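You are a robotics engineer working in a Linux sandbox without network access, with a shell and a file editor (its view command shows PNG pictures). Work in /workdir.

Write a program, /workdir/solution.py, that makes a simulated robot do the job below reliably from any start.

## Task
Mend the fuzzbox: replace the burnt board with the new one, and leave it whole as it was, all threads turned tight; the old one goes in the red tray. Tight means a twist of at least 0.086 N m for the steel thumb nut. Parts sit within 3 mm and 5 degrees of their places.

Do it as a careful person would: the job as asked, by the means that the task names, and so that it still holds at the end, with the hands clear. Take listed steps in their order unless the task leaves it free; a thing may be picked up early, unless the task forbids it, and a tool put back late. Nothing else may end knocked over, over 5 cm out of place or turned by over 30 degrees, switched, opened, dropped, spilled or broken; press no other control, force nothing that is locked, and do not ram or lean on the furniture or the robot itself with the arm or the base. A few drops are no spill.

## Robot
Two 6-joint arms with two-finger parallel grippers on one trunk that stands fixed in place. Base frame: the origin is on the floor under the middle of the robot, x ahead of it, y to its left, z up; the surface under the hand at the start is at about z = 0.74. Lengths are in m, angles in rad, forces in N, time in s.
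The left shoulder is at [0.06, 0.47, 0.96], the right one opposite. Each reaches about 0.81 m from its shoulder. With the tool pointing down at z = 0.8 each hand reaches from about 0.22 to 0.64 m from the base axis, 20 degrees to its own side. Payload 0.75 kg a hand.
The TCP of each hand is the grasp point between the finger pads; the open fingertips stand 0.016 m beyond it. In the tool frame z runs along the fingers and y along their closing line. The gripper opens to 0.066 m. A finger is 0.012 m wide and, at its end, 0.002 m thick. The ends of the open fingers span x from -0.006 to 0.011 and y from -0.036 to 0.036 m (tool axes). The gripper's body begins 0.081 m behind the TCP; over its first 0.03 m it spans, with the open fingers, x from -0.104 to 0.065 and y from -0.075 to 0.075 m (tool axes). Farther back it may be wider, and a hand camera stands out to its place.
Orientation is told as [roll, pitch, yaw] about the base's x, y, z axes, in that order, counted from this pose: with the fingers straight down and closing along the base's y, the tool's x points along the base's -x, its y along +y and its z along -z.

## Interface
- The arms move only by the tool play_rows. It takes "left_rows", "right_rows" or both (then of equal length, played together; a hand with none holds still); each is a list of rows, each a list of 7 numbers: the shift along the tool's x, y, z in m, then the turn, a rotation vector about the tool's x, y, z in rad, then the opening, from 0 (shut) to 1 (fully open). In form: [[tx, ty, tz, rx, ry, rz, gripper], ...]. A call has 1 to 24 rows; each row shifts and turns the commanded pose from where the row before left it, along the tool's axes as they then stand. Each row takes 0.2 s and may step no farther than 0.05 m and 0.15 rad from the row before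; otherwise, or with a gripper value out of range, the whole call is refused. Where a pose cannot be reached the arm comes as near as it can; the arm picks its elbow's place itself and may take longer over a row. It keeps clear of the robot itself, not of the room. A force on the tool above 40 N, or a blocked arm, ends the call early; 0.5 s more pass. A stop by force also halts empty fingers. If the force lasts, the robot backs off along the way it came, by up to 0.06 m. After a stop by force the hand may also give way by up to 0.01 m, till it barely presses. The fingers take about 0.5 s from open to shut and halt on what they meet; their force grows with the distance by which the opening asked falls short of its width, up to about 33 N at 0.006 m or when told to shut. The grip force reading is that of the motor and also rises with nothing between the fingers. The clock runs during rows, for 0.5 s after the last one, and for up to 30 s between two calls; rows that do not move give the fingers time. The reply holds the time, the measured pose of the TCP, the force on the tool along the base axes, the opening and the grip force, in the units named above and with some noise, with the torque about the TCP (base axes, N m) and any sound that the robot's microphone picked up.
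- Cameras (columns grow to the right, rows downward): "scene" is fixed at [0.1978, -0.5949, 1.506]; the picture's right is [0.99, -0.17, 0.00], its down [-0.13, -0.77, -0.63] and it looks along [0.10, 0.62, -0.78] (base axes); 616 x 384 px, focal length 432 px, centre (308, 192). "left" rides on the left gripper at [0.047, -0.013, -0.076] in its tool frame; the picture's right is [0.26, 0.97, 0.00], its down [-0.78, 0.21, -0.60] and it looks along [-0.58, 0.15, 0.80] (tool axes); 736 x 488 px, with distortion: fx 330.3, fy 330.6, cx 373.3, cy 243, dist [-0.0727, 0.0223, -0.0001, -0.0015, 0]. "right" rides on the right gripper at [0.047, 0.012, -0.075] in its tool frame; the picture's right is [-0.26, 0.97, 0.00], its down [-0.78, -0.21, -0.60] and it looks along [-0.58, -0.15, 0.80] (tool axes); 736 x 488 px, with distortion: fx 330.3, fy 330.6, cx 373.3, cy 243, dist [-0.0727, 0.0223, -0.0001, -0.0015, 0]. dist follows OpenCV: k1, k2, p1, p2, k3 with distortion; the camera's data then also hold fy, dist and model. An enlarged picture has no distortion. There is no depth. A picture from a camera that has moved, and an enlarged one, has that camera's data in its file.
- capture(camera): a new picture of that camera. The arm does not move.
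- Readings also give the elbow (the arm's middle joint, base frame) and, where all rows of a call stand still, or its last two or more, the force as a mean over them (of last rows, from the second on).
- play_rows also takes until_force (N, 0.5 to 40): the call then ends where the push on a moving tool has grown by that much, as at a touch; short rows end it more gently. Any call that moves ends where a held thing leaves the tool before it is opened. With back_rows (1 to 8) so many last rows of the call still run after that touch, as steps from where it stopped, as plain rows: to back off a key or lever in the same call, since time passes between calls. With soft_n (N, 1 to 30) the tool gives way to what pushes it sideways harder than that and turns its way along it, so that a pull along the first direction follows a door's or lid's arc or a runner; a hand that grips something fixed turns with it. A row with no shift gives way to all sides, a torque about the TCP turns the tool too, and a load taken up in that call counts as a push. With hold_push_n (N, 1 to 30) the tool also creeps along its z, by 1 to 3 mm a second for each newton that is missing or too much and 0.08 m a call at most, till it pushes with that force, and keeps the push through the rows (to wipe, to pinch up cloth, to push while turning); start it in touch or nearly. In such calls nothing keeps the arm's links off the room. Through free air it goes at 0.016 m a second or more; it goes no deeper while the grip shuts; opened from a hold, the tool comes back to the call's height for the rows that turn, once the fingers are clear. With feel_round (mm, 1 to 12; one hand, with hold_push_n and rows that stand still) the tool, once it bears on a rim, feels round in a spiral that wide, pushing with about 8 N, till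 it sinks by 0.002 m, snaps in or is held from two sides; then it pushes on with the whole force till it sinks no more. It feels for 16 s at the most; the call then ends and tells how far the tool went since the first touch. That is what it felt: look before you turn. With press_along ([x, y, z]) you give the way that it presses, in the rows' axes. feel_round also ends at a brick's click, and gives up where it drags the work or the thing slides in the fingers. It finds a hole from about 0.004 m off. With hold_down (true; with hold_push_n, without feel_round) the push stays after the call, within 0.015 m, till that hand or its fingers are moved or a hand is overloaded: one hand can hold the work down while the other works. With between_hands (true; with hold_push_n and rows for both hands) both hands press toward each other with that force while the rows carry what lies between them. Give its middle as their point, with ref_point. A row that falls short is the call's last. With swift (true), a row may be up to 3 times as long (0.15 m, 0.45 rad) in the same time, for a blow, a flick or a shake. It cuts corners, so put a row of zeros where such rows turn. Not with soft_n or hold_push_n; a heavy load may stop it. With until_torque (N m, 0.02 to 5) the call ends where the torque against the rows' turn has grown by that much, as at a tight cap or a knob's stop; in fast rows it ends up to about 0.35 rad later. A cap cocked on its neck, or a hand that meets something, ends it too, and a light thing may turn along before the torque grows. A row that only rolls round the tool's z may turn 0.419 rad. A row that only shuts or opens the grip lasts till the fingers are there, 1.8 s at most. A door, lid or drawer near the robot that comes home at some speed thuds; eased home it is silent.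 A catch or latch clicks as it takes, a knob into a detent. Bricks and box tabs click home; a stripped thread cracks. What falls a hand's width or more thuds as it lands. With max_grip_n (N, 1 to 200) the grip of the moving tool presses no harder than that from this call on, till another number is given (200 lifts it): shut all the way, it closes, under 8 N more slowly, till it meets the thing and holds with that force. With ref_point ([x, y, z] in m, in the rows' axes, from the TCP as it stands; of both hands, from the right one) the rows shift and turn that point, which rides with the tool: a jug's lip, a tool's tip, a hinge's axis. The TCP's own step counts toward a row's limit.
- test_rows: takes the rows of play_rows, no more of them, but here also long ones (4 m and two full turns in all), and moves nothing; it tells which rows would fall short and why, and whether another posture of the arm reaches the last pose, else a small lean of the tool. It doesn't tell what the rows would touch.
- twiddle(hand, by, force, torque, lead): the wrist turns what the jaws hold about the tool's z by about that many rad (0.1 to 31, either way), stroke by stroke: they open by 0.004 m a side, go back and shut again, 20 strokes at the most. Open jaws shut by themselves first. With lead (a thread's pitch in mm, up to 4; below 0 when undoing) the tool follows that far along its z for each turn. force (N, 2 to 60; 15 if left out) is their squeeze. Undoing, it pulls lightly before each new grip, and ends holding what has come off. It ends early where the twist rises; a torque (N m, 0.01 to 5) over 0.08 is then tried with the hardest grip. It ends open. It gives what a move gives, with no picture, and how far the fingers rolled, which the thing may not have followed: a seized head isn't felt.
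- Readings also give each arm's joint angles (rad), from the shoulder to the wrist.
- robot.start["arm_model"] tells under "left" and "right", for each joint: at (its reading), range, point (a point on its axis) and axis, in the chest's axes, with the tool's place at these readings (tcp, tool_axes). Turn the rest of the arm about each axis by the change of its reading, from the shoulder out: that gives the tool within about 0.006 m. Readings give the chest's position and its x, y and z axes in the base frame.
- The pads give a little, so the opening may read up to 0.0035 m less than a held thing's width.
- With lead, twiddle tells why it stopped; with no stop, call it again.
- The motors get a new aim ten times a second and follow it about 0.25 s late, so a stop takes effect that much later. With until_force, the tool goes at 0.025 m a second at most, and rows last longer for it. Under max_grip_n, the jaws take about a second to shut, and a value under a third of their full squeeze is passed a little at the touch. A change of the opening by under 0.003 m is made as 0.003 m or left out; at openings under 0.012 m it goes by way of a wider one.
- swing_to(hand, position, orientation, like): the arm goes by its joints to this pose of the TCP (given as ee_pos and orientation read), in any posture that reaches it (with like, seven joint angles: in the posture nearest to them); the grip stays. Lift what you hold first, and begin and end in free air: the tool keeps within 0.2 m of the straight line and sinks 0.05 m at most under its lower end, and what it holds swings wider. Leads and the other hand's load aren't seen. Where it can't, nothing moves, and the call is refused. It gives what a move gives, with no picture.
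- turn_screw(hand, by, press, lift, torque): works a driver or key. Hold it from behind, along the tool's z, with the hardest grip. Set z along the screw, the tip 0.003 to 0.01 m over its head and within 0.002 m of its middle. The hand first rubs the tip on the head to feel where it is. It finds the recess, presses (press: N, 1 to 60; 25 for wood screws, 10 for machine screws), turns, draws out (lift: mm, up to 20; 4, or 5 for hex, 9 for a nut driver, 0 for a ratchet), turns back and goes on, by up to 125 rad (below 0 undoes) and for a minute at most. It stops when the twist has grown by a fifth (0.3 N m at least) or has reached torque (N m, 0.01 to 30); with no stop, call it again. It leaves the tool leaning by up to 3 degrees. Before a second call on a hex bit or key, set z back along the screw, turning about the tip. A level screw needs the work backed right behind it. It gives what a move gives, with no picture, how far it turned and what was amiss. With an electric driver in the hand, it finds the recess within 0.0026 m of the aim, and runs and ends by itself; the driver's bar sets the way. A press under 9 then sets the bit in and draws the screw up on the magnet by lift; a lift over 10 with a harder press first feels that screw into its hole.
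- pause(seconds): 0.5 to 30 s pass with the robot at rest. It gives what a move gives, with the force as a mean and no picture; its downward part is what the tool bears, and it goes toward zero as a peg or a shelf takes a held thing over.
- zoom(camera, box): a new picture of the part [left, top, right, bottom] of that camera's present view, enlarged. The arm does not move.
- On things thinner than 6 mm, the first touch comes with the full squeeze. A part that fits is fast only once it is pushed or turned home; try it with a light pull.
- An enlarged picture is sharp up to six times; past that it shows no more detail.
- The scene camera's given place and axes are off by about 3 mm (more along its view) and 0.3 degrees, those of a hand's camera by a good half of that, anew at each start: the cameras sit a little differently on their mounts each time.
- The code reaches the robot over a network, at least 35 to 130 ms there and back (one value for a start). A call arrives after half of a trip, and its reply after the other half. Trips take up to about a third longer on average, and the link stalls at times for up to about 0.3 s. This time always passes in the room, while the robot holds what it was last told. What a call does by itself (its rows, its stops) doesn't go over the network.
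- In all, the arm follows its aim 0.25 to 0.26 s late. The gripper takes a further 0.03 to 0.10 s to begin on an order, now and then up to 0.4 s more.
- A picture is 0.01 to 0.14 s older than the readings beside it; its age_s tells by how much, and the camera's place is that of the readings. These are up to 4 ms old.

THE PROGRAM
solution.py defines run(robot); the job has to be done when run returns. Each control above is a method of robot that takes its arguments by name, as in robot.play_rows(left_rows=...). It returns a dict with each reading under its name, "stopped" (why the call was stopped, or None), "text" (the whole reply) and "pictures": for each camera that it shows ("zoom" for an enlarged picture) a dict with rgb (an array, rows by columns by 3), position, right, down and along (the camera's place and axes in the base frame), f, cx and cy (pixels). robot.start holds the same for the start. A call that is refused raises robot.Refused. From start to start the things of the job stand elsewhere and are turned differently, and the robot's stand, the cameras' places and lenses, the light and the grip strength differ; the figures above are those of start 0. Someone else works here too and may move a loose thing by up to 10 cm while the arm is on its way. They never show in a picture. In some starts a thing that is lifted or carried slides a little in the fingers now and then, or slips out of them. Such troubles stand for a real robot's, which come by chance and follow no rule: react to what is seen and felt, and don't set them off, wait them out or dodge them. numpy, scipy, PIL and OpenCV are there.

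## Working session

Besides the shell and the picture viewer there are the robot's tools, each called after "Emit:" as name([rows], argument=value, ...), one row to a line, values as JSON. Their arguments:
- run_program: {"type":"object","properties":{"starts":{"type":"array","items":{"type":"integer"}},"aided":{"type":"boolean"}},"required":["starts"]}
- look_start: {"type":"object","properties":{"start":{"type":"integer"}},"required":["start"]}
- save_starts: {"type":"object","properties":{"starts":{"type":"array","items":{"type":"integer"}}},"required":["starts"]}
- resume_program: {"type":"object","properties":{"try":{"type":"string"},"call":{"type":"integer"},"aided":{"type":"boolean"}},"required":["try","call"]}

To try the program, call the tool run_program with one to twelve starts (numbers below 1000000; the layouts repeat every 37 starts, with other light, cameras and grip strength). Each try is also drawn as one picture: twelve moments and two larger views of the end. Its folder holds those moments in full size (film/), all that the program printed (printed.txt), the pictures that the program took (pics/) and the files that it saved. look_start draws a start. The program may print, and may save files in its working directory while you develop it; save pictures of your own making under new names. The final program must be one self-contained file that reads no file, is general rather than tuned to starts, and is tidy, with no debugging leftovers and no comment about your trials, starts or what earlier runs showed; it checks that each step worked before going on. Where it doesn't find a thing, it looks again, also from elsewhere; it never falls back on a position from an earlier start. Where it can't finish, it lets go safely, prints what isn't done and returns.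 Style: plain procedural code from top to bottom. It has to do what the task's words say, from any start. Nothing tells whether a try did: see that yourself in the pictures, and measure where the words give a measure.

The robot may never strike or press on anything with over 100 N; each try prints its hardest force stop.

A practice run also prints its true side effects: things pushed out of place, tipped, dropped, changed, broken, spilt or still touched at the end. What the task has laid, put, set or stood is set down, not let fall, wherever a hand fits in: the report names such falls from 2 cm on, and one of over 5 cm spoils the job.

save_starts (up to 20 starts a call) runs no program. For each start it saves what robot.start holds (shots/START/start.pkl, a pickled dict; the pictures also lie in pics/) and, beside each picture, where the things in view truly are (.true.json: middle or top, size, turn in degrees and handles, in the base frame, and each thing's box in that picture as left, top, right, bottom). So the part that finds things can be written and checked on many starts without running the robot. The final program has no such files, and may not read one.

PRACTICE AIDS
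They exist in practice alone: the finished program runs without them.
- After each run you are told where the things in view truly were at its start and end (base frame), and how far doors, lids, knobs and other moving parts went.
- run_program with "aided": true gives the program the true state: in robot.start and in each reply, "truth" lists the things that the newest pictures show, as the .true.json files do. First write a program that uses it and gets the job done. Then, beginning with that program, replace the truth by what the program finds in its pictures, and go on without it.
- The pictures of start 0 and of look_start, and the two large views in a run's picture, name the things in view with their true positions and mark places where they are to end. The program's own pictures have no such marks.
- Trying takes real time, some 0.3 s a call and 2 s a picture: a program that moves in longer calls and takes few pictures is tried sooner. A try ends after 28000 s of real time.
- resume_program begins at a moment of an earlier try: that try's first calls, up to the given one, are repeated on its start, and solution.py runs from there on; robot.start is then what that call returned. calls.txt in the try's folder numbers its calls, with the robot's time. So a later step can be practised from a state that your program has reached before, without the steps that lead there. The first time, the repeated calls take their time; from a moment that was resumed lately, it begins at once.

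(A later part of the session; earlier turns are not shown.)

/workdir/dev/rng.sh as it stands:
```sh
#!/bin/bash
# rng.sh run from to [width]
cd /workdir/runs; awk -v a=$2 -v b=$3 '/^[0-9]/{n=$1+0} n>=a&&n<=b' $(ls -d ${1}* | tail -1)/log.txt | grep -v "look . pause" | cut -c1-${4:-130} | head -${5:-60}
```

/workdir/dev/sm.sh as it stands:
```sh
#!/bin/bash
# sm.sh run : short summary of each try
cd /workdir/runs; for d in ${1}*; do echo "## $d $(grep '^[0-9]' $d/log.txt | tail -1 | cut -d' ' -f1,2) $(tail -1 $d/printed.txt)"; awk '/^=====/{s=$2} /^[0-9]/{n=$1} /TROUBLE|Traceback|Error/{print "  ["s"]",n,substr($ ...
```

Emit:
run_program(starts=[14,15,16,17,20,21,23,24,25,27,28,29], aided=true)

```text
start 14: the program ran to its end; ended at 1519 s after 988 calls; force stops 0; side effects: none; picture: runs/038_start14/film.png
truly, at the start (base frame, m): fuzzbox case middle [0.35, 0.077, 0.769], turned -108.0 degrees; fuzzbox cover middle [0.35, 0.077, 0.793], turned -108.0 degrees; new board middle [0.367, 0.357, 0.756], turned -66.0 degrees; steel thumb nut middle [0.354, 0.135, 0.789], turned -108.0 degrees; steel thumb nut middle [0.319, 0.027, 0.789], turned -108.0 degrees; cream pedal knob middle [0.393, 0.088, 0.793], turned -108.0 degrees; cream pedal knob middle [0.379, 0.043, 0.793], turned -108.0 degrees; red tray top [0.402, -0.187, 0.744], turned -62.0 degrees; blue spares tray middle [0.367, 0.357, 0.746], turned -66.0 degrees; red tray middle [0.402, -0.187, 0.752], turned -62.0 degrees; fuzzbox leaflet middle [0.618, 0.096, 0.873], turned -85.0 degrees; red patch lead middle [0.642, 0.43, 0.748]
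truly, at the end (base frame, m): fuzzbox case middle [0.345, 0.077, 0.769], turned -108.0 degrees; fuzzbox cover middle [0.345, 0.078, 0.793], turned -108.0 degrees; steel thumb nut middle [0.349, 0.136, 0.789], turned 77.0 degrees; steel thumb nut middle [0.315, 0.027, 0.789], turned 59.0 degrees; cream pedal knob middle [0.389, 0.089, 0.793], turned -109.0 degrees; cream pedal knob middle [0.374, 0.043, 0.793], turned -112.0 degrees; burnt board middle [0.403, -0.188, 0.756], turned -142.0 degrees; red tray top [0.402, -0.187, 0.744], turned -62.0 degrees; blue spares tray middle [0.367, 0.357, 0.746], turned -66.0 degrees; red tray middle [0.402, -0.187, 0.752], turned -62.0 degrees; yellow plug middle [0.621, -0.366, 0.751], turned 0.0 degrees; red patch lead middle [0.642, 0.43, 0.748]; red plug middle [0.621, 0.536, 0.751], turned 0.0 degrees; yellow plug middle [0.661, -0.366, 0.751], turned 0.0 degrees; yellow patch lead middle [0.641, -0.26, 0.748]; fuzzbox leaflet middle [0.618, 0.096, 0.873], turned -85.0 degrees
Trouble: the fuzzbox is no longer where it was
The fuzzbox is mended.

start 15: the program ran to its end; ended at 1574 s after 999 calls; force stops 0; side effects: none; picture: runs/038_start15/film.png
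truly, at the start (base frame, m): fuzzbox case middle [0.457, 0.026, 0.769], turned -96.0 degrees; fuzzbox cover middle [0.457, 0.026, 0.793], turned -96.0 degrees; new board middle [0.498, 0.343, 0.756], turned -82.0 degrees; steel thumb nut middle [0.45, 0.084, 0.789], turned -96.0 degrees; steel thumb nut middle [0.437, -0.029, 0.789], turned -96.0 degrees; cream pedal knob middle [0.497, 0.045, 0.793], turned -96.0 degrees; cream pedal knob middle [0.492, -0.002, 0.793], turned -96.0 degrees; red tray top [0.544, -0.244, 0.744], turned -105.0 degrees; blue spares tray middle [0.498, 0.343, 0.746], turned -82.0 degrees
truly, at the end (base frame, m): fuzzbox case middle [0.451, 0.028, 0.769], turned -97.0 degrees; fuzzbox cover middle [0.451, 0.027, 0.793], turned -97.0 degrees; steel thumb nut middle [0.444, 0.086, 0.789], turned 64.0 degrees; steel thumb nut middle [0.43, -0.027, 0.789], turned 84.0 degrees; cream pedal knob middle [0.492, 0.047, 0.793], turned -106.0 degrees; cream pedal knob middle [0.486, -0.001, 0.793], turned -97.0 degrees; burnt board middle [0.546, -0.244, 0.756], turned -155.0 degrees; red tray top [0.544, -0.244, 0.744], turned -105.0 degrees; blue spares tray middle [0.498, 0.343, 0.746], turned -82.0 degrees; red tray middle [0.544, -0.244, 0.752], turned -105.0 degrees
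The fuzzbox is mended.

start 16: the program ran to its end; ended at 1407 s after 902 calls; force stops 0; side effects: none; picture: runs/038_start16/film.png
truly, at the start (base frame, m): fuzzbox case middle [0.407, 0.048, 0.769], turned -101.0 degrees; fuzzbox cover middle [0.407, 0.048, 0.793], turned -101.0 degrees; new board middle [0.324, 0.39, 0.756], turned -117.0 degrees; steel thumb nut middle [0.405, 0.106, 0.789], turned -101.0 degrees; steel thumb nut middle [0.382, -0.006, 0.789], turned -101.0 degrees; cream pedal knob middle [0.449, 0.064, 0.793], turned -101.0 degrees; cream pedal knob middle [0.44, 0.017, 0.793], turned -101.0 degrees; red tray top [0.426, -0.252, 0.744], turned -113.0 degrees; blue spares tray middle [0.324, 0.39, 0.746], turned -117.0 degrees; red tray middle [0.426, -0.252, 0.752], turned -113.0 degrees; fuzzbox leaflet middle [0.667, 0.079, 0.873], turned -91.0 degrees
truly, at the end (base frame, m): fuzzbox case middle [0.402, 0.05, 0.769], turned -101.0 degrees; fuzzbox cover middle [0.402, 0.05, 0.793], turned -101.0 degrees; steel thumb nut middle [0.399, 0.109, 0.789], turned 74.0 degrees; steel thumb nut middle [0.377, -0.003, 0.789], turned 57.0 degrees; cream pedal knob middle [0.444, 0.066, 0.793], turned -99.0 degrees; cream pedal knob middle [0.435, 0.019, 0.793], turned -107.0 degrees; burnt board middle [0.427, -0.253, 0.756], turned -148.0 degrees; red tray top [0.426, -0.252, 0.744], turned -113.0 degrees; blue spares tray middle [0.324, 0.39, 0.746], turned -117.0 degrees; red tray middle [0.426, -0.252, 0.752], turned -113.0 degrees; yellow plug middle [0.671, -0.366, 0.751], turned 0.0 degrees; red patch lead middle [0.692, 0.43, 0.748]
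The fuzzbox is mended.

start 17: the program ran to its end; ended at 1464 s after 993 calls; force stops 0; side effects: none; picture: runs/038_start17/film.png
truly, at the start (base frame, m): fuzzbox case middle [0.358, -0.062, 0.769], turned -97.0 degrees; fuzzbox cover middle [0.358, -0.062, 0.793], turned -97.0 degrees; new board middle [0.355, 0.224, 0.756], turned -122.0 degrees; steel thumb nut middle [0.351, -0.003, 0.789], turned -97.0 degrees; steel thumb nut middle [0.338, -0.117, 0.789], turned -97.0 degrees; cream pedal knob middle [0.399, -0.043, 0.793], turned -97.0 degrees; cream pedal knob middle [0.393, -0.09, 0.793], turned -97.0 degrees; red tray top [0.357, -0.322, 0.744], turned -116.0 degrees; blue spares tray middle [0.355, 0.224, 0.746], turned -122.0 degrees; red tray middle [0.357, -0.322, 0.752], turned -116.0 degrees; fuzzbox leaflet middle [0.644, -0.067, 0.873], turned -93.0 degrees; yellow patch lead middle [0.691, -0.41, 0.748]; yellow plug middle [0.671, -0.516, 0.751], turned 0.0 degrees
truly, at the end (base frame, m): fuzzbox case middle [0.355, -0.064, 0.769], turned -96.0 degrees; fuzzbox cover middle [0.355, -0.065, 0.793], turned -96.0 degrees; steel thumb nut middle [0.347, -0.006, 0.789], turned 68.0 degrees; steel thumb nut middle [0.335, -0.12, 0.789], turned 44.0 degrees; cream pedal knob middle [0.395, -0.044, 0.793], turned -106.0 degrees; cream pedal knob middle [0.39, -0.092, 0.793], turned -105.0 degrees; burnt board middle [0.359, -0.323, 0.756], turned -154.0 degrees; red tray top [0.357, -0.322, 0.744], turned -116.0 degrees; red tray middle [0.357, -0.322, 0.752], turned -116.0 degrees; blue spares tray middle [0.355, 0.224, 0.746], turned -122.0 degrees; red plug middle [0.671, 0.386, 0.751], turned 0.0 degrees
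The fuzzbox is mended.

start 20: the program ran to its end; ended at 1459 s after 987 calls; force stops 0; side effects: none; picture: runs/038_start20/film.png
truly, at the start (base frame, m): fuzzbox case middle [0.38, 0.014, 0.769], turned -67.0 degrees; fuzzbox cover middle [0.38, 0.014, 0.793], turned -67.0 degrees; new board middle [0.319, 0.315, 0.756], turned -82.0 degrees; steel thumb nut middle [0.345, 0.06, 0.789], turned -67.0 degrees; steel thumb nut middle [0.39, -0.044, 0.789], turned -67.0 degrees; cream pedal knob middle [0.406, 0.051, 0.793], turned -67.0 degrees; cream pedal knob middle [0.425, 0.007, 0.793], turned -67.0 degrees; red tray top [0.347, -0.288, 0.744], turned -98.0 degrees; red tray middle [0.347, -0.288, 0.752], turned -98.0 degrees; blue spares tray middle [0.319, 0.315, 0.746], turned -82.0 degrees; fuzzbox leaflet middle [0.668, 0.027, 0.873], turned -83.0 degrees
truly, at the end (base frame, m): fuzzbox case middle [0.376, 0.017, 0.769], turned -67.0 degrees; fuzzbox cover middle [0.376, 0.017, 0.793], turned -67.0 degrees; steel thumb nut middle [0.341, 0.064, 0.789], turned 101.0 degrees; steel thumb nut middle [0.386, -0.041, 0.789], turned 101.0 degrees; cream pedal knob middle [0.401, 0.054, 0.793], turned -69.0 degrees; cream pedal knob middle [0.421, 0.01, 0.793], turned -78.0 degrees; burnt board middle [0.346, -0.287, 0.756], turned -146.0 degrees; red tray top [0.347, -0.288, 0.744], turned -98.0 degrees; blue spares tray middle [0.319, 0.315, 0.746], turned -82.0 degrees; red tray middle [0.347, -0.288, 0.752], turned -98.0 degrees; yellow plug middle [0.671, -0.416, 0.751], turned 0.0 degrees; yellow patch lead middle [0.691, -0.31, 0.748]; red plug middle [0.671, 0.486, 0.751], turned 0.0 degrees
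The fuzzbox is mended.

start 21: the program ran to its end; ended at 1423 s after 907 calls; force stops 0; side effects: none; picture: runs/038_start21/film.png
truly, at the start (base frame, m): fuzzbox case middle [0.397, 0.016, 0.769], turned -92.0 degrees; fuzzbox cover middle [0.397, 0.016, 0.793], turned -92.0 degrees; new board middle [0.384, 0.346, 0.756], turned -64.0 degrees; steel thumb nut middle [0.385, 0.073, 0.789], turned -92.0 degrees; steel thumb nut middle [0.381, -0.041, 0.789], turned -92.0 degrees; cream pedal knob middle [0.436, 0.038, 0.793], turned -92.0 degrees; cream pedal knob middle [0.434, -0.01, 0.793], turned -92.0 degrees; red tray top [0.447, -0.277, 0.744], turned -80.0 degrees; blue spares tray middle [0.384, 0.346, 0.746], turned -64.0 degrees; red tray middle [0.447, -0.277, 0.752], turned -80.0 degrees; fuzzbox leaflet middle [0.663, 0.028, 0.873], turned -82.0 degrees; red patch lead middle [0.692, 0.38, 0.748]; red plug middle [0.671, 0.486, 0.751], turned 0.0 degrees
truly, at the end (base frame, m): fuzzbox case middle [0.393, 0.017, 0.769], turned -92.0 degrees; fuzzbox cover middle [0.393, 0.016, 0.793], turned -92.0 degrees; steel thumb nut middle [0.381, 0.074, 0.789], turned 79.0 degrees; steel thumb nut middle [0.377, -0.04, 0.789], turned 85.0 degrees; cream pedal knob middle [0.431, 0.039, 0.793], turned -96.0 degrees; cream pedal knob middle [0.43, -0.009, 0.793], turned -106.0 degrees; burnt board middle [0.449, -0.276, 0.756], turned -153.0 degrees; red tray top [0.447, -0.277, 0.744], turned -80.0 degrees; blue spares tray middle [0.384, 0.346, 0.746], turned -64.0 degrees; red tray middle [0.447, -0.277, 0.752], turned -80.0 degrees; yellow plug middle [0.671, -0.416, 0.751], turned 0.0 degrees; red plug middle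 [0.671, 0.486, 0.751], turned 0.0 degrees
The fuzzbox is mended.

start 23: the program ran to its end; ended at 1487 s after 971 calls; force stops 0; side effects: none; picture: runs/038_start23/film.png
truly, at the start (base frame, m): fuzzbox case middle [0.341, -0.008, 0.769], turned -82.0 degrees; fuzzbox cover middle [0.341, -0.008, 0.793], turned -82.0 degrees; new board middle [0.323, 0.227, 0.756], turned -105.0 degrees; steel thumb nut middle [0.319, 0.047, 0.789], turned -82.0 degrees; steel thumb nut middle [0.335, -0.066, 0.789], turned -82.0 degrees; cream pedal knob middle [0.375, 0.021, 0.793], turned -82.0 degrees; cream pedal knob middle [0.382, -0.026, 0.793], turned -82.0 degrees; red tray top [0.36, -0.341, 0.744], turned -84.0 degrees; blue spares tray middle [0.323, 0.227, 0.746], turned -105.0 degrees; red tray middle [0.36, -0.341, 0.752], turned -84.0 degrees; fuzzbox leaflet middle [0.592, -0.027, 0.873], turned -90.0 degrees; yellow patch lead middle [0.641, -0.36, 0.748]
truly, at the end (base frame, m): fuzzbox case middle [0.338, -0.013, 0.769], turned -82.0 degrees; fuzzbox cover middle [0.339, -0.013, 0.793], turned -81.0 degrees; steel thumb nut middle [0.316, 0.041, 0.789], turned 74.0 degrees; steel thumb nut middle [0.333, -0.072, 0.789], turned 110.0 degrees; cream pedal knob middle [0.373, 0.016, 0.793], turned -81.0 degrees; cream pedal knob middle [0.38, -0.032, 0.793], turned -87.0 degrees; burnt board middle [0.36, -0.341, 0.756], turned -157.0 degrees; red tray top [0.36, -0.341, 0.744], turned -84.0 degrees; red tray middle [0.36, -0.341, 0.752], turned -84.0 degrees; blue spares tray middle [0.323, 0.227, 0.746], turned -105.0 degrees; red plug middle [0.621, 0.436, 0.751], turned 0.0 degrees; yellow plug middle [0.621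, -0.466, 0.751], turned 0.0 degrees; yellow patch lead middle [0.641, -0.36, 0.748]; red patch lead middle [0.642, 0.33, 0.748]; red plug middle [0.661, 0.436, 0.751], turned 0.0 degrees; yellow plug middle [0.661, -0.466, 0.751], turned 0.0 degrees
The fuzzbox is mended.

start 24: the program ran to its end; ended at 1631 s after 1070 calls; force stops 0; side effects: none; picture: runs/038_start24/film.png
truly, at the start (base frame, m): fuzzbox case middle [0.425, 0.023, 0.769], turned -80.0 degrees; fuzzbox cover middle [0.425, 0.023, 0.793], turned -80.0 degrees; new board middle [0.393, 0.258, 0.756], turned -86.0 degrees; steel thumb nut middle [0.401, 0.076, 0.789], turned -80.0 degrees; steel thumb nut middle [0.421, -0.036, 0.789], turned -80.0 degrees; cream pedal knob middle [0.458, 0.053, 0.793], turned -80.0 degrees; cream pedal knob middle [0.467, 0.005, 0.793], turned -80.0 degrees; red tray top [0.414, -0.281, 0.744], turned -94.0 degrees; red tray middle [0.414, -0.281, 0.752], turned -94.0 degrees; blue spares tray middle [0.393, 0.258, 0.746], turned -86.0 degrees; fuzzbox leaflet middle [0.658, 0.019, 0.873], turned -91.0 degrees; yellow patch lead middle [0.691, -0.31, 0.748]; yellow plug middle [0.671, -0.416, 0.751], turned 0.0 degrees
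truly, at the end (base frame, m): fuzzbox case middle [0.422, 0.023, 0.769], turned -78.0 degrees; fuzzbox cover middle [0.422, 0.024, 0.793], turned -78.0 degrees; steel thumb nut middle [0.397, 0.076, 0.789], turned 107.0 degrees; steel thumb nut middle [0.42, -0.035, 0.789], turned 91.0 degrees; cream pedal knob middle [0.455, 0.055, 0.793], turned -82.0 degrees; cream pedal knob middle [0.464, 0.008, 0.793], turned -88.0 degrees; burnt board middle [0.293, -0.39, 0.752], turned -60.0 degrees; red tray top [0.414, -0.281, 0.744], turned -94.0 degrees; red tray middle [0.414, -0.281, 0.752], turned -94.0 degrees; blue spares tray middle [0.393, 0.258, 0.746], turned -86.0 degrees; yellow plug middle [0.671, -0.416, 0.751], turned 0.0 degrees
Trouble: something is in the way of the burnt board
Trouble: the burnt board was not found
Trouble: the burnt board was not found
Trouble: the burnt board was not found
Not done: put the burnt board in the red tray

start 25: the program ran to its end; ended at 1529 s after 953 calls; force stops 0; side effects: none; picture: runs/038_start25/film.png
truly, at the start (base frame, m): fuzzbox case middle [0.389, 0.114, 0.769], turned -80.0 degrees; fuzzbox cover middle [0.389, 0.114, 0.793], turned -80.0 degrees; new board middle [0.318, 0.412, 0.756], turned -68.0 degrees; steel thumb nut middle [0.366, 0.168, 0.789], turned -80.0 degrees; steel thumb nut middle [0.385, 0.055, 0.789], turned -80.0 degrees; cream pedal knob middle [0.423, 0.144, 0.793], turned -80.0 degrees; cream pedal knob middle [0.431, 0.097, 0.793], turned -80.0 degrees; red tray top [0.287, -0.153, 0.744], turned -120.0 degrees; red tray middle [0.287, -0.153, 0.752], turned -120.0 degrees; blue spares tray middle [0.318, 0.412, 0.746], turned -68.0 degrees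; fuzzbox leaflet middle [0.603, 0.132, 0.873], turned -85.0 degrees; yellow patch lead middle [0.641, -0.21, 0.748]; red patch lead middle [0.642, 0.48, 0.748]
truly, at the end (base frame, m): fuzzbox case middle [0.385, 0.115, 0.769], turned -81.0 degrees; fuzzbox cover middle [0.386, 0.114, 0.793], turned -81.0 degrees; steel thumb nut middle [0.363, 0.169, 0.789], turned 108.0 degrees; steel thumb nut middle [0.38, 0.056, 0.789], turned 88.0 degrees; cream pedal knob middle [0.419, 0.144, 0.793], turned -83.0 degrees; cream pedal knob middle [0.427, 0.097, 0.793], turned -82.0 degrees; burnt board middle [0.29, -0.153, 0.756], turned -126.0 degrees; red tray top [0.287, -0.152, 0.744], turned -120.0 degrees; blue spares tray middle [0.318, 0.412, 0.746], turned -68.0 degrees; red tray middle [0.287, -0.152, 0.752], turned -120.0 degrees; yellow plug middle [0.621, -0.316, 0.751], turned 0.0 degrees; fuzzbox leaflet middle [0.603, 0.132, 0.873], turned -85.0 degrees; red patch lead middle [0.642, 0.48, 0.748]; yellow plug middle [0.661, -0.316, 0.751], turned 0.0 degrees; red plug middle [0.621, 0.586, 0.751], turned 0.0 degrees; yellow patch lead middle [0.641, -0.21, 0.748]
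The fuzzbox is mended.

start 27: the program ran to its end; ended at 764 s after 505 calls; force stops 0; side effects: none; picture: runs/038_start27/film.png
truly, at the start (base frame, m): fuzzbox case middle [0.4, -0.058, 0.769], turned -108.0 degrees; fuzzbox cover middle [0.4, -0.058, 0.793], turned -108.0 degrees; new board middle [0.399, 0.27, 0.756], turned -53.0 degrees; steel thumb nut middle [0.404, 0.001, 0.789], turned -108.0 degrees; steel thumb nut middle [0.369, -0.108, 0.789], turned -108.0 degrees; cream pedal knob middle [0.443, -0.047, 0.793], turned -108.0 degrees; cream pedal knob middle [0.428, -0.092, 0.793], turned -108.0 degrees; red tray top [0.43, -0.31, 0.744], turned -76.0 degrees; red tray middle [0.43, -0.31, 0.752], turned -76.0 degrees; blue spares tray middle [0.399, 0.27, 0.746], turned -53.0 degrees; fuzzbox leaflet middle [0.667, -0.003, 0.873], turned -88.0 degrees; yellow patch lead middle [0.691, -0.36, 0.748]
truly, at the end (base frame, m): fuzzbox case middle [0.396, -0.053, 0.769], turned -105.0 degrees; fuzzbox cover middle [0.396, -0.053, 0.793], turned -105.0 degrees; new board middle [0.399, 0.27, 0.756], turned -53.0 degrees; steel thumb nut middle [0.305, -0.338, 0.746], turned 51.0 degrees; cream pedal knob middle [0.299, -0.258, 0.748], turned -113.0 degrees; cream pedal knob middle [0.292, -0.188, 0.748], turned -106.0 degrees; red tray top [0.43, -0.31, 0.744], turned -76.0 degrees; blue spares tray middle [0.399, 0.27, 0.746], turned -53.0 degrees; red tray middle [0.43, -0.31, 0.752], turned -76.0 degrees; red plug middle [0.671, 0.436, 0.751], turned 0.0 degrees; yellow plug middle [0.671, -0.466, 0.751], turned 0.0 degrees; yellow patch lead middle [0.691, -0.36, 0.748]; red patch lead middle [0.692,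 0.33, 0.748]
Trouble: the left hand was stopped: stopped in row 14 (left hand): the held thing left the tool; the commanded pose is now the measured one
Trouble: the burnt board is no longer where it was
Trouble: the burnt board is no longer where it was
Trouble: the burnt board is no longer where it was
Trouble: the burnt board is no longer where it was
Not done: pull out the burnt board
Not done: put the burnt board in the red tray
Not done: plug in the new board
Not done: put the cover back on
Not done: put the left nut back on
Not done: tighten the left nut
Not done: put the right nut back on
Not done: tighten the right nut
Not done: push the left knob back on
Not done: push the right knob back on
Not done: put the fuzzbox back in its place

start 28: the program ran to its end; ended at 1354 s after 885 calls; force stops 0; side effects: none; picture: runs/038_start28/film.png
truly, at the start (base frame, m): fuzzbox case middle [0.445, 0.016, 0.769], turned -87.0 degrees; fuzzbox cover middle [0.445, 0.016, 0.793], turned -87.0 degrees; new board middle [0.479, 0.284, 0.756], turned -83.0 degrees; steel thumb nut middle [0.428, 0.073, 0.789], turned -87.0 degrees; steel thumb nut middle [0.434, -0.041, 0.789], turned -87.0 degrees; cream pedal knob middle [0.482, 0.042, 0.793], turned -87.0 degrees; cream pedal knob middle [0.484, -0.006, 0.793], turned -87.0 degrees; red tray top [0.462, -0.274, 0.744], turned -79.0 degrees; blue spares tray middle [0.479, 0.284, 0.746], turned -83.0 degrees; red tray middle [0.462, -0.274, 0.752], turned -79.0 degrees
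truly, at the end (base frame, m): fuzzbox case middle [0.396, 0.022, 0.769], turned -99.0 degrees; fuzzbox cover middle [0.325, 0.203, 0.753], turned -90.0 degrees; new board middle [0.483, 0.282, 0.756], turned -83.0 degrees; steel thumb nut middle [0.338, -0.174, 0.746], turned 101.0 degrees; burnt board middle [0.465, -0.272, 0.756], turned -154.0 degrees; red tray top [0.463, -0.273, 0.744], turned -79.0 degrees; red tray middle [0.463, -0.273, 0.752], turned -79.0 degrees; blue spares tray middle [0.48, 0.284, 0.746], turned -83.0 degrees
Trouble: the new board does not go onto its seat
Trouble: the new board does not go onto its seat
Trouble: the new board does not go onto its seat
Trouble: the new board does not go onto its seat
Not done: plug in the new board
Not done: put the cover back on
Not done: put the left nut back on
Not done: tighten the left nut
Not done: put the right nut back on
Not done: tighten the right nut
Not done: push the left knob back on
Not done: push the right knob back on
Not done: put the fuzzbox back in its place

start 29: the program ran to its end; ended at 1496 s after 983 calls; force stops 0; side effects: none; picture: runs/038_start29/film.png
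truly, at the start (base frame, m): fuzzbox case middle [0.366, 0.045, 0.769], turned -90.0 degrees; fuzzbox cover middle [0.366, 0.045, 0.793], turned -90.0 degrees; new board middle [0.388, 0.283, 0.756], turned -67.0 degrees; steel thumb nut middle [0.352, 0.102, 0.789], turned -90.0 degrees; steel thumb nut middle [0.353, -0.012, 0.789], turned -90.0 degrees; cream pedal knob middle [0.404, 0.069, 0.793], turned -90.0 degrees; cream pedal knob middle [0.405, 0.021, 0.793], turned -90.0 degrees; red tray top [0.395, -0.265, 0.744], turned -125.0 degrees; blue spares tray middle [0.388, 0.283, 0.746], turned -67.0 degrees; red tray middle [0.395, -0.265, 0.752], turned -125.0 degrees; fuzzbox leaflet middle [0.614, 0.041, 0.873], turned -95.0 degrees
truly, at the end (base frame, m): fuzzbox case middle [0.361, 0.048, 0.769], turned -89.0 degrees; fuzzbox cover middle [0.362, 0.048, 0.793], turned -90.0 degrees; steel thumb nut middle [0.347, 0.105, 0.789], turned 91.0 degrees; steel thumb nut middle [0.348, -0.009, 0.789], turned 91.0 degrees; cream pedal knob middle [0.399, 0.072, 0.793], turned -94.0 degrees; cream pedal knob middle [0.4, 0.024, 0.793], turned -92.0 degrees; burnt board middle [0.397, -0.266, 0.756], turned -148.0 degrees; red tray top [0.396, -0.265, 0.744], turned -125.0 degrees; red tray middle [0.396, -0.265, 0.752], turned -125.0 degrees; blue spares tray middle [0.388, 0.283, 0.746], turned -67.0 degrees; yellow plug middle [0.621, -0.416, 0.751], turned 0.0 degrees; yellow patch lead middle [0.641, -0.31, 0.748]; red patch lead middle [0.642, 0.38, 0.748]; yellow plug middle [0.661, -0.416, 0.751], turned 0.0 degrees; black cable mat middle [0.68, -0.335, 0.742], turned -90.0 degrees; grey cable mat middle [0.68, 0.405, 0.742], turned -90.0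 degrees
The fuzzbox is mended.
```

```bash
cd /workdir/dev; ./sm.sh 038_start2[478] 4; grep -n "=====" ../runs/038_start27/log.txt | tail -3; n=$(awk '/^[0-9]/{n=$1} /TROUBLE/{print n; exit}' ../runs/038_start27/log.txt); ./rng.sh 038_start27 $((n-12)) $((n+12)) 210
```

```text
## 038_start24 1070 1631s Not done: put the burnt board in the red tray
  [8] 530 TROUBLE put_in_tray something is in the way of the burnt board
  [8] 581 TROUBLE put_in_tray the burnt board was not found
  [8] 606 TROUBLE put_in_tray the burnt board was not found
  [8] 631 TROUBLE put_in_tray the burnt board was not found
## 038_start27 505 764s Not done: put the fuzzbox back in its place
  [6] 418 601s lift_off l [366.  -50.9 830.8] F [0 1 0] Tz -0.03 w 0.0/25 stopped in row 14 (left hand): the held thing left the tool; the commanded pose is now the measured one STOP
  [6] 418 TROUBLE take_off_cover the left hand was stopped: stopped in row 14 (left hand): the held thing left the tool; the commanded pose is now the measured 
  [6] TROUBLE take_off_cover the left hand was stopped: stopped in row 14 (left hand): the held thing left the tool; the commanded pose is now the measured one
  [7] 438 TROUBLE take_out_board the burnt board is no longer where it was
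## 038_start28 885 1354s Not done: put the fuzzbox back in its place
  [9] 617 TROUBLE plug_in the new board does not go onto its seat
  [9] 702 TROUBLE plug_in the new board does not go onto its seat
  [9] 787 TROUBLE plug_in the new board does not go onto its seat
  [9] 872 TROUBLE plug_in the new board does not go onto its seat
315:===== 5 take_off_nut the right nut
444:===== 6 take_off_cover the cover
474:===== 7 take_out_board the burnt board
407 587s look_from l [358.1 -25.9 849.1] F [-2  5  2] Tz -0.07 w 66.1/0
  see 409 glimpse fuzzbox sup 0.92 at [389.5 -51.  783. ] d [ 0.6 -0.1 -0.3  0.   0.  -0.3]
410 591s look_from l [369.1 -52.1 845.9] F [ 1 -1  3] Tz 0.08 w 66.1/0
  see 412 glimpse fuzzbox sup 0.94 at [389.2 -50.7 783. ] d [-0.3  0.3  0.   0.1  0.   0.1]
413 593s reach_for l [368.1 -50.6 835.2] F [1 0 3] Tz 0.01 w 27.0/0
414 594s reach_for l [366.4 -52.5 825. ] F [ 2 -2  2] Tz 0.06 w 27.0/0
415 596s reach_for l [366.  -52.1 813.6] F [ 0 -1  2] Tz 0.09 w 27.0/0
416 596s reach_for l [365.8 -52.1 807.9] F [ 0 -2  2] Tz 0.04 w 27.0/0
417 598s grasp l [366.  -52.2 807.7] F [ 1 -2  5] Tz 0.0 w 12.1/33
418 601s lift_off l [366.  -50.9 830.8] F [0 1 0] Tz -0.03 w 0.0/25 stopped in row 14 (left hand): the held thing left the tool; the commanded pose is now the measured one STOP
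TROUBLE take_off_cover the left hand was stopped: stopped in row 14 (left hand): the held thing left the tool; the commanded pose is now the measured one
419 602s recover l [365.7 -52.  831. ] F [ 3 -4  0] Tz 0.0 w 0.0/26
420 603s let_go l [365.3 -52.5 831.2] F [ 0 -2  1] Tz 0.05 w 0.0/26
421 604s let_go l [365.8 -52.3 829.6] F [ 4 -6  0] Tz 0.02 w 14.0/0
422 606s withdraw l [365.1 -51.8 861.6] F [ 0  0 -5] Tz -0.06 w 14.0/0
423 607s rest l [364.  -50.7 881.7] F [ 1  0 -5] Tz -0.08 w 14.0/0
424 609s swing l swing_to [312.9 371.5 975.4] F [ 6 -3  0] Tz -0.09 w 14.0/0
425 610s swing r swing_to [ 306.  -381.5  967.9] F [-1  0 -2] Tz -0.03 w 33.3/0
===== 7 take_out_board the burnt board
426 614s look_from r [374.3 -58.2 845.1] F [-1 -2  2] Tz -0.09 w 66.1/0
  see 428 glimpse fuzzbox sup 0.54 at [388.5 -49.4 787. ] d [-0.7  1.3  4.  -0.  -0.  -0.4]
  see 428 glimpse fuzzbox sup 0.54 at [388.5 -49.4 787. ] d [-0.7  1.3  4.  -0.  -0.  -0.4]
429 616s rest r [372.5 -58.7 878. ] F [ 1  0 -3] Tz 0.04 w 66.1/0
430 618s swing r swing_to [ 308.9 -379.   973.8] F [6 3 1] Tz -0.11 w 66.1/0
```

```bash
cd /workdir/dev; n=$(awk '/^[0-9]/{n=$1} /TROUBLE/{print n; exit}' ../runs/038_start24/log.txt); ./rng.sh 038_start24 $((n-22)) $((n+50)) 150 90
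```

```text
  see 509 glimpse fuzzbox sup 0.82 at [401.6  19.9 783.9] d [-0.2 -0.9  1.2  0.1  0.   0. ]
510 737s reach_for r [380.3  25.2 806.8] F [0 1 3] Tz -0.07 w 30.0/0
511 738s reach_for r [378.2  26.1 792.9] F [-1 -1  2] Tz 0.09 w 30.0/0
512 739s reach_for r [378.5  25.7 783.9] F [-1  0  2] Tz 0.07 w 30.0/0
513 740s reach_for r [378.7  26.7 777. ] F [ -8 -11   3] Tz 0.0 w 30.0/0
514 741s grasp r [379.   26.9 777. ] F [-5 -8  3] Tz -0.01 w 14.9/33
515 742s unplug r [378.9  26.8 777.1] F [-4 -6 -8] Tz -0.07 w 14.9/33
516 743s unplug r [379.5  27.7 779.5] F [-3 -5 -4] Tz 0.02 w 14.9/33 heard: pop
pulled the burnt board 8 True
517 745s lift_off r [378.1  26.1 794. ] F [ 7 12 -4] Tz 0.08 w 14.9/33
518 748s rest l [342.7  67.1 788.3] F [-1 -1 -1] Tz 0.02 w 0.0/26
519 752s rest l [291.  194.8 903.4] F [ 2 -6 -5] Tz 0.03 w 0.0/26
520 755s swing l swing_to [291.6 386.1 965.4] F [ 0 -1 -4] Tz -0.01 w 0.0/26
521 757s take_out_board r [376.8  24.3 835.5] F [ 0  2 -5] Tz 0.09 w 14.9/33
===== 8 put_in_tray the burnt board
522 760s put_in_tray r [ 416.8 -281.7  877.1] F [-6 -2  1] Tz -0.07 w 14.9/33
  fit 524 check_hold sup 0.89 d [-0.7  0.   0.7  0.   0.4 -0.1]
  see 524 glimpse red tray sup 0.66 at [ 413.7 -286.7  740. ] d [-0.7  0.1 -0.2  0.  -0.  -0.2]
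  see 524 glimpse red tray sup 0.78 at [ 398.1 -283.4  735.9] d [-16.3   3.5  -4.2  -0.    0.   -0.1]
525 764s set_down r [ 400.8 -277.9  804.8] F [1 1 4] Tz 0.05 w 14.9/33
  fit 527 check_hold sup 0.91 d [-0.  -0.   0.1  0.  -0.2 -0. ]
   truth burnt board [0.398, -0.28, 0.77] -151.0 0
528 766s set_down r [ 399.3 -280.6  786.8] F [-3  0  3] Tz -0.04 w 14.9/33
   truth burnt board [0.4, -0.279, 0.763] -150.0 12
529 767s set_down r [ 402.  -279.1  778.8] F [-5 -3 13] Tz 0.13 w 15.0/33
530 769s set_down r [ 406.5 -276.8  778.2] F [-5 -4 25] Tz 0.13 w 14.9/33
down the burnt board [  7.2   3.4   9.2  15.  -27.1  -2.7]
TROUBLE put_in_tray something is in the way of the burnt board
531 770s recover r [ 407.  -276.6  778.2] F [-6 -4 26] Tz 0.09 w 14.9/33
532 772s recover r [ 407.5 -275.3  808.6] F [ 1  0 -5] Tz 0.11 w 14.9/33
533 775s look_from r [ 342.8 -435.3 1003. ] F [-5  0 -3] Tz 0.02 w 14.9/33
536 780s look_from r [ 297.4 -115.5  995.2] F [-6 -8 -3] Tz 0.07 w 14.9/33
539 784s look_from r [ 399.5 -295.9  997.7] F [-8 -4 -3] Tz -0.09 w 14.9/33
spot the burnt board 0.017513691999667496 [ 0.288 -0.392  0.74 ]
542 789s set_down r [ 293.5 -387.8  805.5] F [0 1 3] Tz -0.03 w 14.9/33
  fit 544 check_hold sup 0.65 d [-0.5  0.1 -0.9  0.   0.4  0.4]
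   truth burnt board [0.293, -0.391, 0.77] -61.0 13
545 791s set_down r [ 292.8 -388.9  786.5] F [ 1 -1  3] Tz -0.02 w 14.9/34
   truth burnt board [0.293, -0.39, 0.758] -61.0 12
546 792s set_down r [ 293. -389.  775.] F [-2 -3  9] Tz -0.05 w 14.9/33
   truth burnt board [0.293, -0.39, 0.752] -60.0 1
547 794s set_down r [ 293.7 -389.3  767.9] F [ 1 -3 11] Tz -0.02 w 14.9/32
down the burnt board [ 2.  -1.  -0.7  2.3 -5.6 -0.6]
548 795s let_go r [ 293.3 -389.   767.9] F [-2  0 -2] Tz -0.12 w 14.9/33
549 796s let_go r [ 294.  -389.4  767.8] F [-1 -1 -2] Tz 0.06 w 28.8/0
550 798s withdraw r [ 296.1 -389.   805.1] F [ 0 -2 -6] Tz 0.04 w 28.8/0
551 799s rest r [ 295.9 -388.7  888. ] F [ 0 -2 -4] Tz 0.04 w 28.8/0
552 801s swing r swing_to [ 299.6 -375.9  966. ] F [ 0  0 -5] Tz 0.08 w 28.8/0
553 804s look_from r [ 266.4 -383.2  833.3] F [1 0 3] Tz 0.07 w 65.8/0
  see 555 glimpse burnt board sup 0.40 at [ 291.1 -393.5  738.4] d [ 1.1 -0.5 -1.6  0.   0.   0.7]
  see 555 glimpse burnt board sup 0.23 at [ 287.8 -397.9  738.9] d [ -2.1  -4.9  -1.1   0.    0.  -10.6]
556 808s look_from r [ 255.1 -351.6  821.9] F [1 0 3] Tz 0.02 w 65.8/0
  see 558 glimpse burnt board sup 0.43 at [ 290.3 -392.7  739.6] d [ 0.3  0.3 -0.4  0.  -0.   0.6]
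  see 558 glimpse burnt board sup 0.43 at [ 290.3 -392.7  739.6] d [ 0.3  0.3 -0.4  0.  -0.   0.6]
559 812s look_from r [ 241.4 -377.8  954. ] F [-4 -3 -2] Tz -0.11 w 65.8/0
  see 561 scan burnt board sup 0.45 at [ 291.8 -393.7  738.1] d [   1.8   -0.7   -1.9   -0.1    0.8 -178.9]
562 818s look_from r [ 234.3 -320.4  944.5] F [6 3 2] Tz 0.1 w 65.8/0
  see 564 scan burnt board sup 0.57 at [ 291.5 -393.5  738.2] d [   1.5   -0.5   -1.8    0.1    0.1 -179.6]
565 824s look_from r [ 245.9 -411.2  954.4] F [6 4 1] Tz -0.14 w 65.8/0
  see 567 scan burnt board sup 0.41 at [ 286.9 -396.6  739.6] d [-3.1 -3.6 -0.4 -0.5  0.1  2.9]
568 830s look_from r [ 174.  -435.2  955.6] F [4 0 2] Tz 0.11 w 65.8/0
  see 570 scan burnt board sup 0.65 at [ 277.3 -394.6  760.7] d [  67.3   78.4   20.7    3.6    3.3 -179.4]
571 835s look_from r [ 252.5 -387.3  831.4] F [1 0 4] Tz -0.11 w 65.8/0
  see 573 glimpse burnt board sup 0.07 at [ 279.8 -395.1  740.6] d [ 2.6 -0.6  0.6  0.   0.  -0.7]
  see 573 glimpse burnt board sup 0.30 at [ 287.9 -395.3  738.5] d [10.6 -0.7 -1.5  0.   0.  -0. ]
574 840s look_from r [ 241.8 -354.9  821.4] F [ 1 -1  4] Tz 0.04 w 65.8/0
  see 576 glimpse burnt board sup 0.17 at [ 281.3 -397.4  740.4] d [ 4.1 -2.8  0.4  0.   0.   0. ]
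  see 576 glimpse burnt board sup 0.44 at [ 290.3 -392.7  740. ] d [13.1  1.8 -0.   0.   0.  -0.1]
577 843s look_from r [ 172.9 -277.3  953.6] F [-3 -4 -2] Tz -0.06 w 65.8/0
  see 579 scan burnt board sup 0.48 at [ 293.3 -395.8  736.5] d [ 83.3 -82.8  -3.5   3.7   1.2   0.7]
580 848s look_from r [ 234.9 -396.4  935.1] F [4 2 0] Tz -0.11 w 65.8/0
```

```bash
cd /workdir/dev; awk '/===== 9/{p=1} p' ../runs/038_start28/log.txt | grep -v '^[0-9]' | cut -c1-130 | head -44; cat show.py
```

```text
===== 9 plug_in the new board
  see 548 glimpse new board sup 0.89 at [482.1 291.5 742. ] d [ 0.6 -0.3 -0.5 -0.1  0.1 -0.1]
  see 551 glimpse new board sup 0.93 at [481.5 291.3 743.4] d [-0.7 -0.1  1.5  0.   0.2  0.2]
  fit 560 check_hold sup 0.81 d [-1.   0.2  1.   0.1  0.5  0.3]
  see 560 glimpse fuzzbox sup 0.87 at [403.9  29.2 777.5] d [ 2.4  1.7 -5.4 -0.  -0.2 -0.5]
   truth new board [0.378, 0.027, 0.774] -99.0 1
   truth new board [0.379, 0.025, 0.767] -98.0 1
aim the new board [ 0.3 -1.3 12.2 -4.4 -0.8  2.6] [0. 0. 0.]
   over seat 11.4 [  0.7  -2.1  11.4 -10.4  -4.4   2.5]
   pushed 11.4 [  1.1  -2.6  11.4 -12.9  -7.6   1.6]
  fit 570 check_hold sup 0.78 d [ 0.4  0.1 -0.2  0.   1.1 -0.2]
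  see 570 glimpse fuzzbox sup 0.65 at [401.1  30.  781.5] d [-2.8  0.8  4.   0.  -0.   0.1]
  see 570 glimpse fuzzbox sup 0.80 at [405.9  35.2 774.7] d [ 2.   6.  -2.8 -0.  -0.1  0. ]
   truth new board [0.38, 0.033, 0.767] -99.0 1
aim the new board [ 0.   0.2 14.7 -2.9  0.2  1.9] [-0.4  0.3  0. ]
   over seat 14.0 [  3.1  -3.3  14.  -16.3 -12.7   6.1]
   pushed 14.1 [  3.   -3.3  14.1 -15.8 -12.2   6.1]
  fit 580 check_hold sup 0.78 d [ 0.4 -0.1 -0.3  0.2  1.3  0.1]
  see 580 glimpse fuzzbox sup 0.57 at [406.6  35.1 773.8] d [ 0.7 -0.1 -0.9 -0.  -0.   0. ]
  see 580 glimpse fuzzbox sup 0.57 at [406.4  33.4 773.6] d [ 0.6 -1.8 -1.1  0.  -0.   0. ]
aim the new board [-0.   0.1 15.4  1.3 -2.9  0.9] [ 0.1 -0.7  0. ]
   over seat 14.4 [  3.   -3.8  14.4 -22.4  -5.9   6.1]
   pushed 14.5 [  3.   -3.7  14.5 -22.9  -5.8   5.7]
  fit 590 check_hold sup 0.79 d [ 0.6 -0.  -0.9  0.1  1.6  0. ]
  see 590 glimpse fuzzbox sup 0.57 at [406.6  35.1 774.3] d [ 0.  -0.   0.5  0.   0.   0.1]
  see 590 glimpse fuzzbox sup 0.60 at [405.5  26.6 774.1] d [-1.1 -8.6  0.3  0.   0.   0.1]
aim the new board [ 0.4 -0.7 14.8 -3.7 -3.1  0.8] [0.5 0.7 0. ]
   over seat 14.3 [  2.4  -3.2  14.3 -19.6  -9.4  -2.6]
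   pushed 14.4 [  2.3  -3.2  14.4 -19.5  -9.3  -2.7]
  fit 600 check_hold sup 0.79 d [ 0.4 -0.  -0.4  0.2  1.5 -0. ]
  see 600 glimpse fuzzbox sup 0.55 at [406.6  35.1 774.5] d [-0.   0.   0.2 -0.   0.   0. ]
  see 600 glimpse fuzzbox sup 0.59 at [405.4  26.  774.3] d [-1.2 -9.1 -0.   0.   0.   0. ]
aim the new board [-0.2 -0.  14.4 -3.6  1.2  1.7] [-1.  -0.2  0. ]
   over seat 14.5 [  3.2  -3.9  14.5 -18.3 -13.5   1.5]
   pushed 14.6 [  3.1  -3.8  14.6 -18.4 -14.1   1.4]
  fit 610 check_hold sup 0.77 d [ 0.3 -0.   0.   0.2  1.4 -0.2]
  see 610 glimpse fuzzbox sup 0.57 at [406.3  35.2 774.8] d [-0.3  0.   0.3  0.   0.  -0.1]
  see 610 glimpse fuzzbox sup 0.61 at [405.1  25.8 774.6] d [-1.5 -9.3  0.1  0.   0.  -0.1]
aim the new board [ 0.5 -0.1 14.7 -4.5 -0.4  0.5] [ 0.9 -0.6  0. ]
   over seat 14.3 [ 2.  -1.9 14.3 -9.2 -5.3  4.4]
   pushed 14.4 [ 2.  -2.  14.4 -9.4 -5.4  4.4]
TROUBLE plug_in the new board does not go onto its seat
  fit 622 check_hold sup 0.82 d [ 0.5  0.  -1.1 -0.  -0.4 -0. ]
   truth new board [0.481, 0.285, 0.774] -83.0 1
"""show.py run cols scale n..."""
import sys;sys.path.insert(0,'/workdir/dev')
from harness import *;from dbg import draw;from mont import mont
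M=load();ims=[]
run=os.path.basename(sorted(glob.glob('/workdir/runs/'+sys.argv[1]+'*'))[-1])
for a in sys.argv[4:]:
    if ':' in a: r,a=a.split(':');run=os.path.basename(sorted(glob.glob('/workdir/runs/'+r+'*'))[0])
    F=getfits(run);n=int(a);v=getview(M,run,n);im=np.clip(v['rgb'][:,:,::-1]+(1-v['free'][...,None])*np.array([25,0,0]),0,255).astype(np.uint8)
    for m,who,name,shape,g,p,s in F:
        if m!=n: continue
        if who=='check_hold': p=v['tool']@p
        for u in M.project(v,M.carry(p,M.outline(v,shape,p)[0])): cv2.circle(im,tuple(np.round(u*16).astype(int)),12,(0,255,0) if who!='check_hold' else (255,255,0),-1,cv2.LINE_AA,4)
        cv2.putText(im,'%s %d %s %.2f'%(run,n,name,s),(5,20 if who=='check_hold' else 40),0,.55,(0,255,255),2)
    ims.append(im)
mont(ims,int(sys.argv[2]),float(sys.argv[3]))
```

```bash
cd /workdir/dev; grep "see.*fuzzbox" ../runs/038_start28/log.txt | awk '$2>400 && $2<561' | cut -c1-120; grep "calib \|tips" ../runs/038_start28/log.txt | cut -c1-200; python3 show.py 038_start28 2 1 560 570 038_start24:524 555
```

```text
  see 402 glimpse fuzzbox sup 0.83 at [405.  29. 783.] d [-0.1 -0.2 -0.2  0.1 -0.4  0.2]
  see 411 glimpse fuzzbox sup 0.82 at [405.1  28.7 782.9] d [ 0.  -0.3 -0.1  0.1 -0.4 -0. ]
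  see 425 glimpse fuzzbox sup 0.80 at [403.8  27.9 783.4] d [-1.2 -0.8  0.4  0.1 -0.3  0.6]
  see 435 glimpse fuzzbox sup 0.79 at [403.1  27.2 783. ] d [-0.8 -0.7 -0.4  0.1 -0.5 -0. ]
  see 446 glimpse fuzzbox sup 0.74 at [403.4  26.7 783.2] d [ 0.3 -0.5  0.2  0.1 -0.4  0.2]
  see 446 glimpse fuzzbox sup 0.75 at [403.4  26.7 783.2] d [ 0.3 -0.5  0.2  0.1 -0.4  0.2]
  see 478 glimpse fuzzbox sup 0.93 at [403.5  27.2 782.8] d [ 0.   0.5 -0.4  0.  -0.  -0.3]
  see 481 glimpse fuzzbox sup 0.95 at [403.5  27.2 783.3] d [ 0.1 -0.   0.5  0.1 -0.1  0.1]
  see 501 glimpse fuzzbox sup 0.58 at [400.8  26.9 782.7] d [-2.8 -0.2 -0.5  0.1  0.2  0.1]
  see 501 glimpse fuzzbox sup 0.59 at [400.8  27.  782.6] d [-2.7 -0.1 -0.6  0.1  0.2  0. ]
  see 512 glimpse fuzzbox sup 0.60 at [401.5  27.5 782.9] d [ 0.8  0.5  0.1  0.   0.  -0.4]
  see 512 glimpse fuzzbox sup 0.61 at [401.5  27.6 782.8] d [ 0.8  0.7  0.1 -0.   0.  -0.4]
  see 560 glimpse fuzzbox sup 0.87 at [403.9  29.2 777.5] d [ 2.4  1.7 -5.4 -0.  -0.2 -0.5]
tips 0.8936170212765957 [ 0.3925  0.4449 14.5702]
calib left 7 2.07 [ -0.    2.4  -0.9 -45.3   3.5  35.3  -0.    0.    1.1  -1.6   2.1   2.1   0.8   0.8  -0.2] [0.4506 0.0239 0.783 ]
tips 0.8636363636363636 [-0.3143  0.4789 17.7115]
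calib right 7 2.03 [ 35.7  -9.1   8.6 -73.3 -42.    7.2   4.    5.   -0.8   3.5   0.6  -3.3  -3.2   1.7   0. ] [0.4506 0.0237 0.783 ]
tips 0.8936170212765957 [ 0.0909  0.114  15.9167]
calib left 7 1.99 [ -0.    2.8  -2.8 -44.9   4.4  34.5  -0.    0.    0.6  -1.7   1.9   2.1  -0.2   1.2  -0.2] [0.4064 0.0301 0.7829]
tips 0.8636363636363636 [-0.1861  0.1399 16.1974]
calib right 7 1.82 [ 28.7  -9.7   6.  -73.4 -37.4   1.3   1.    7.   -1.4   3.4   0.6  -3.3  -2.8   2.3   0. ] [0.4064 0.0298 0.7829]
```

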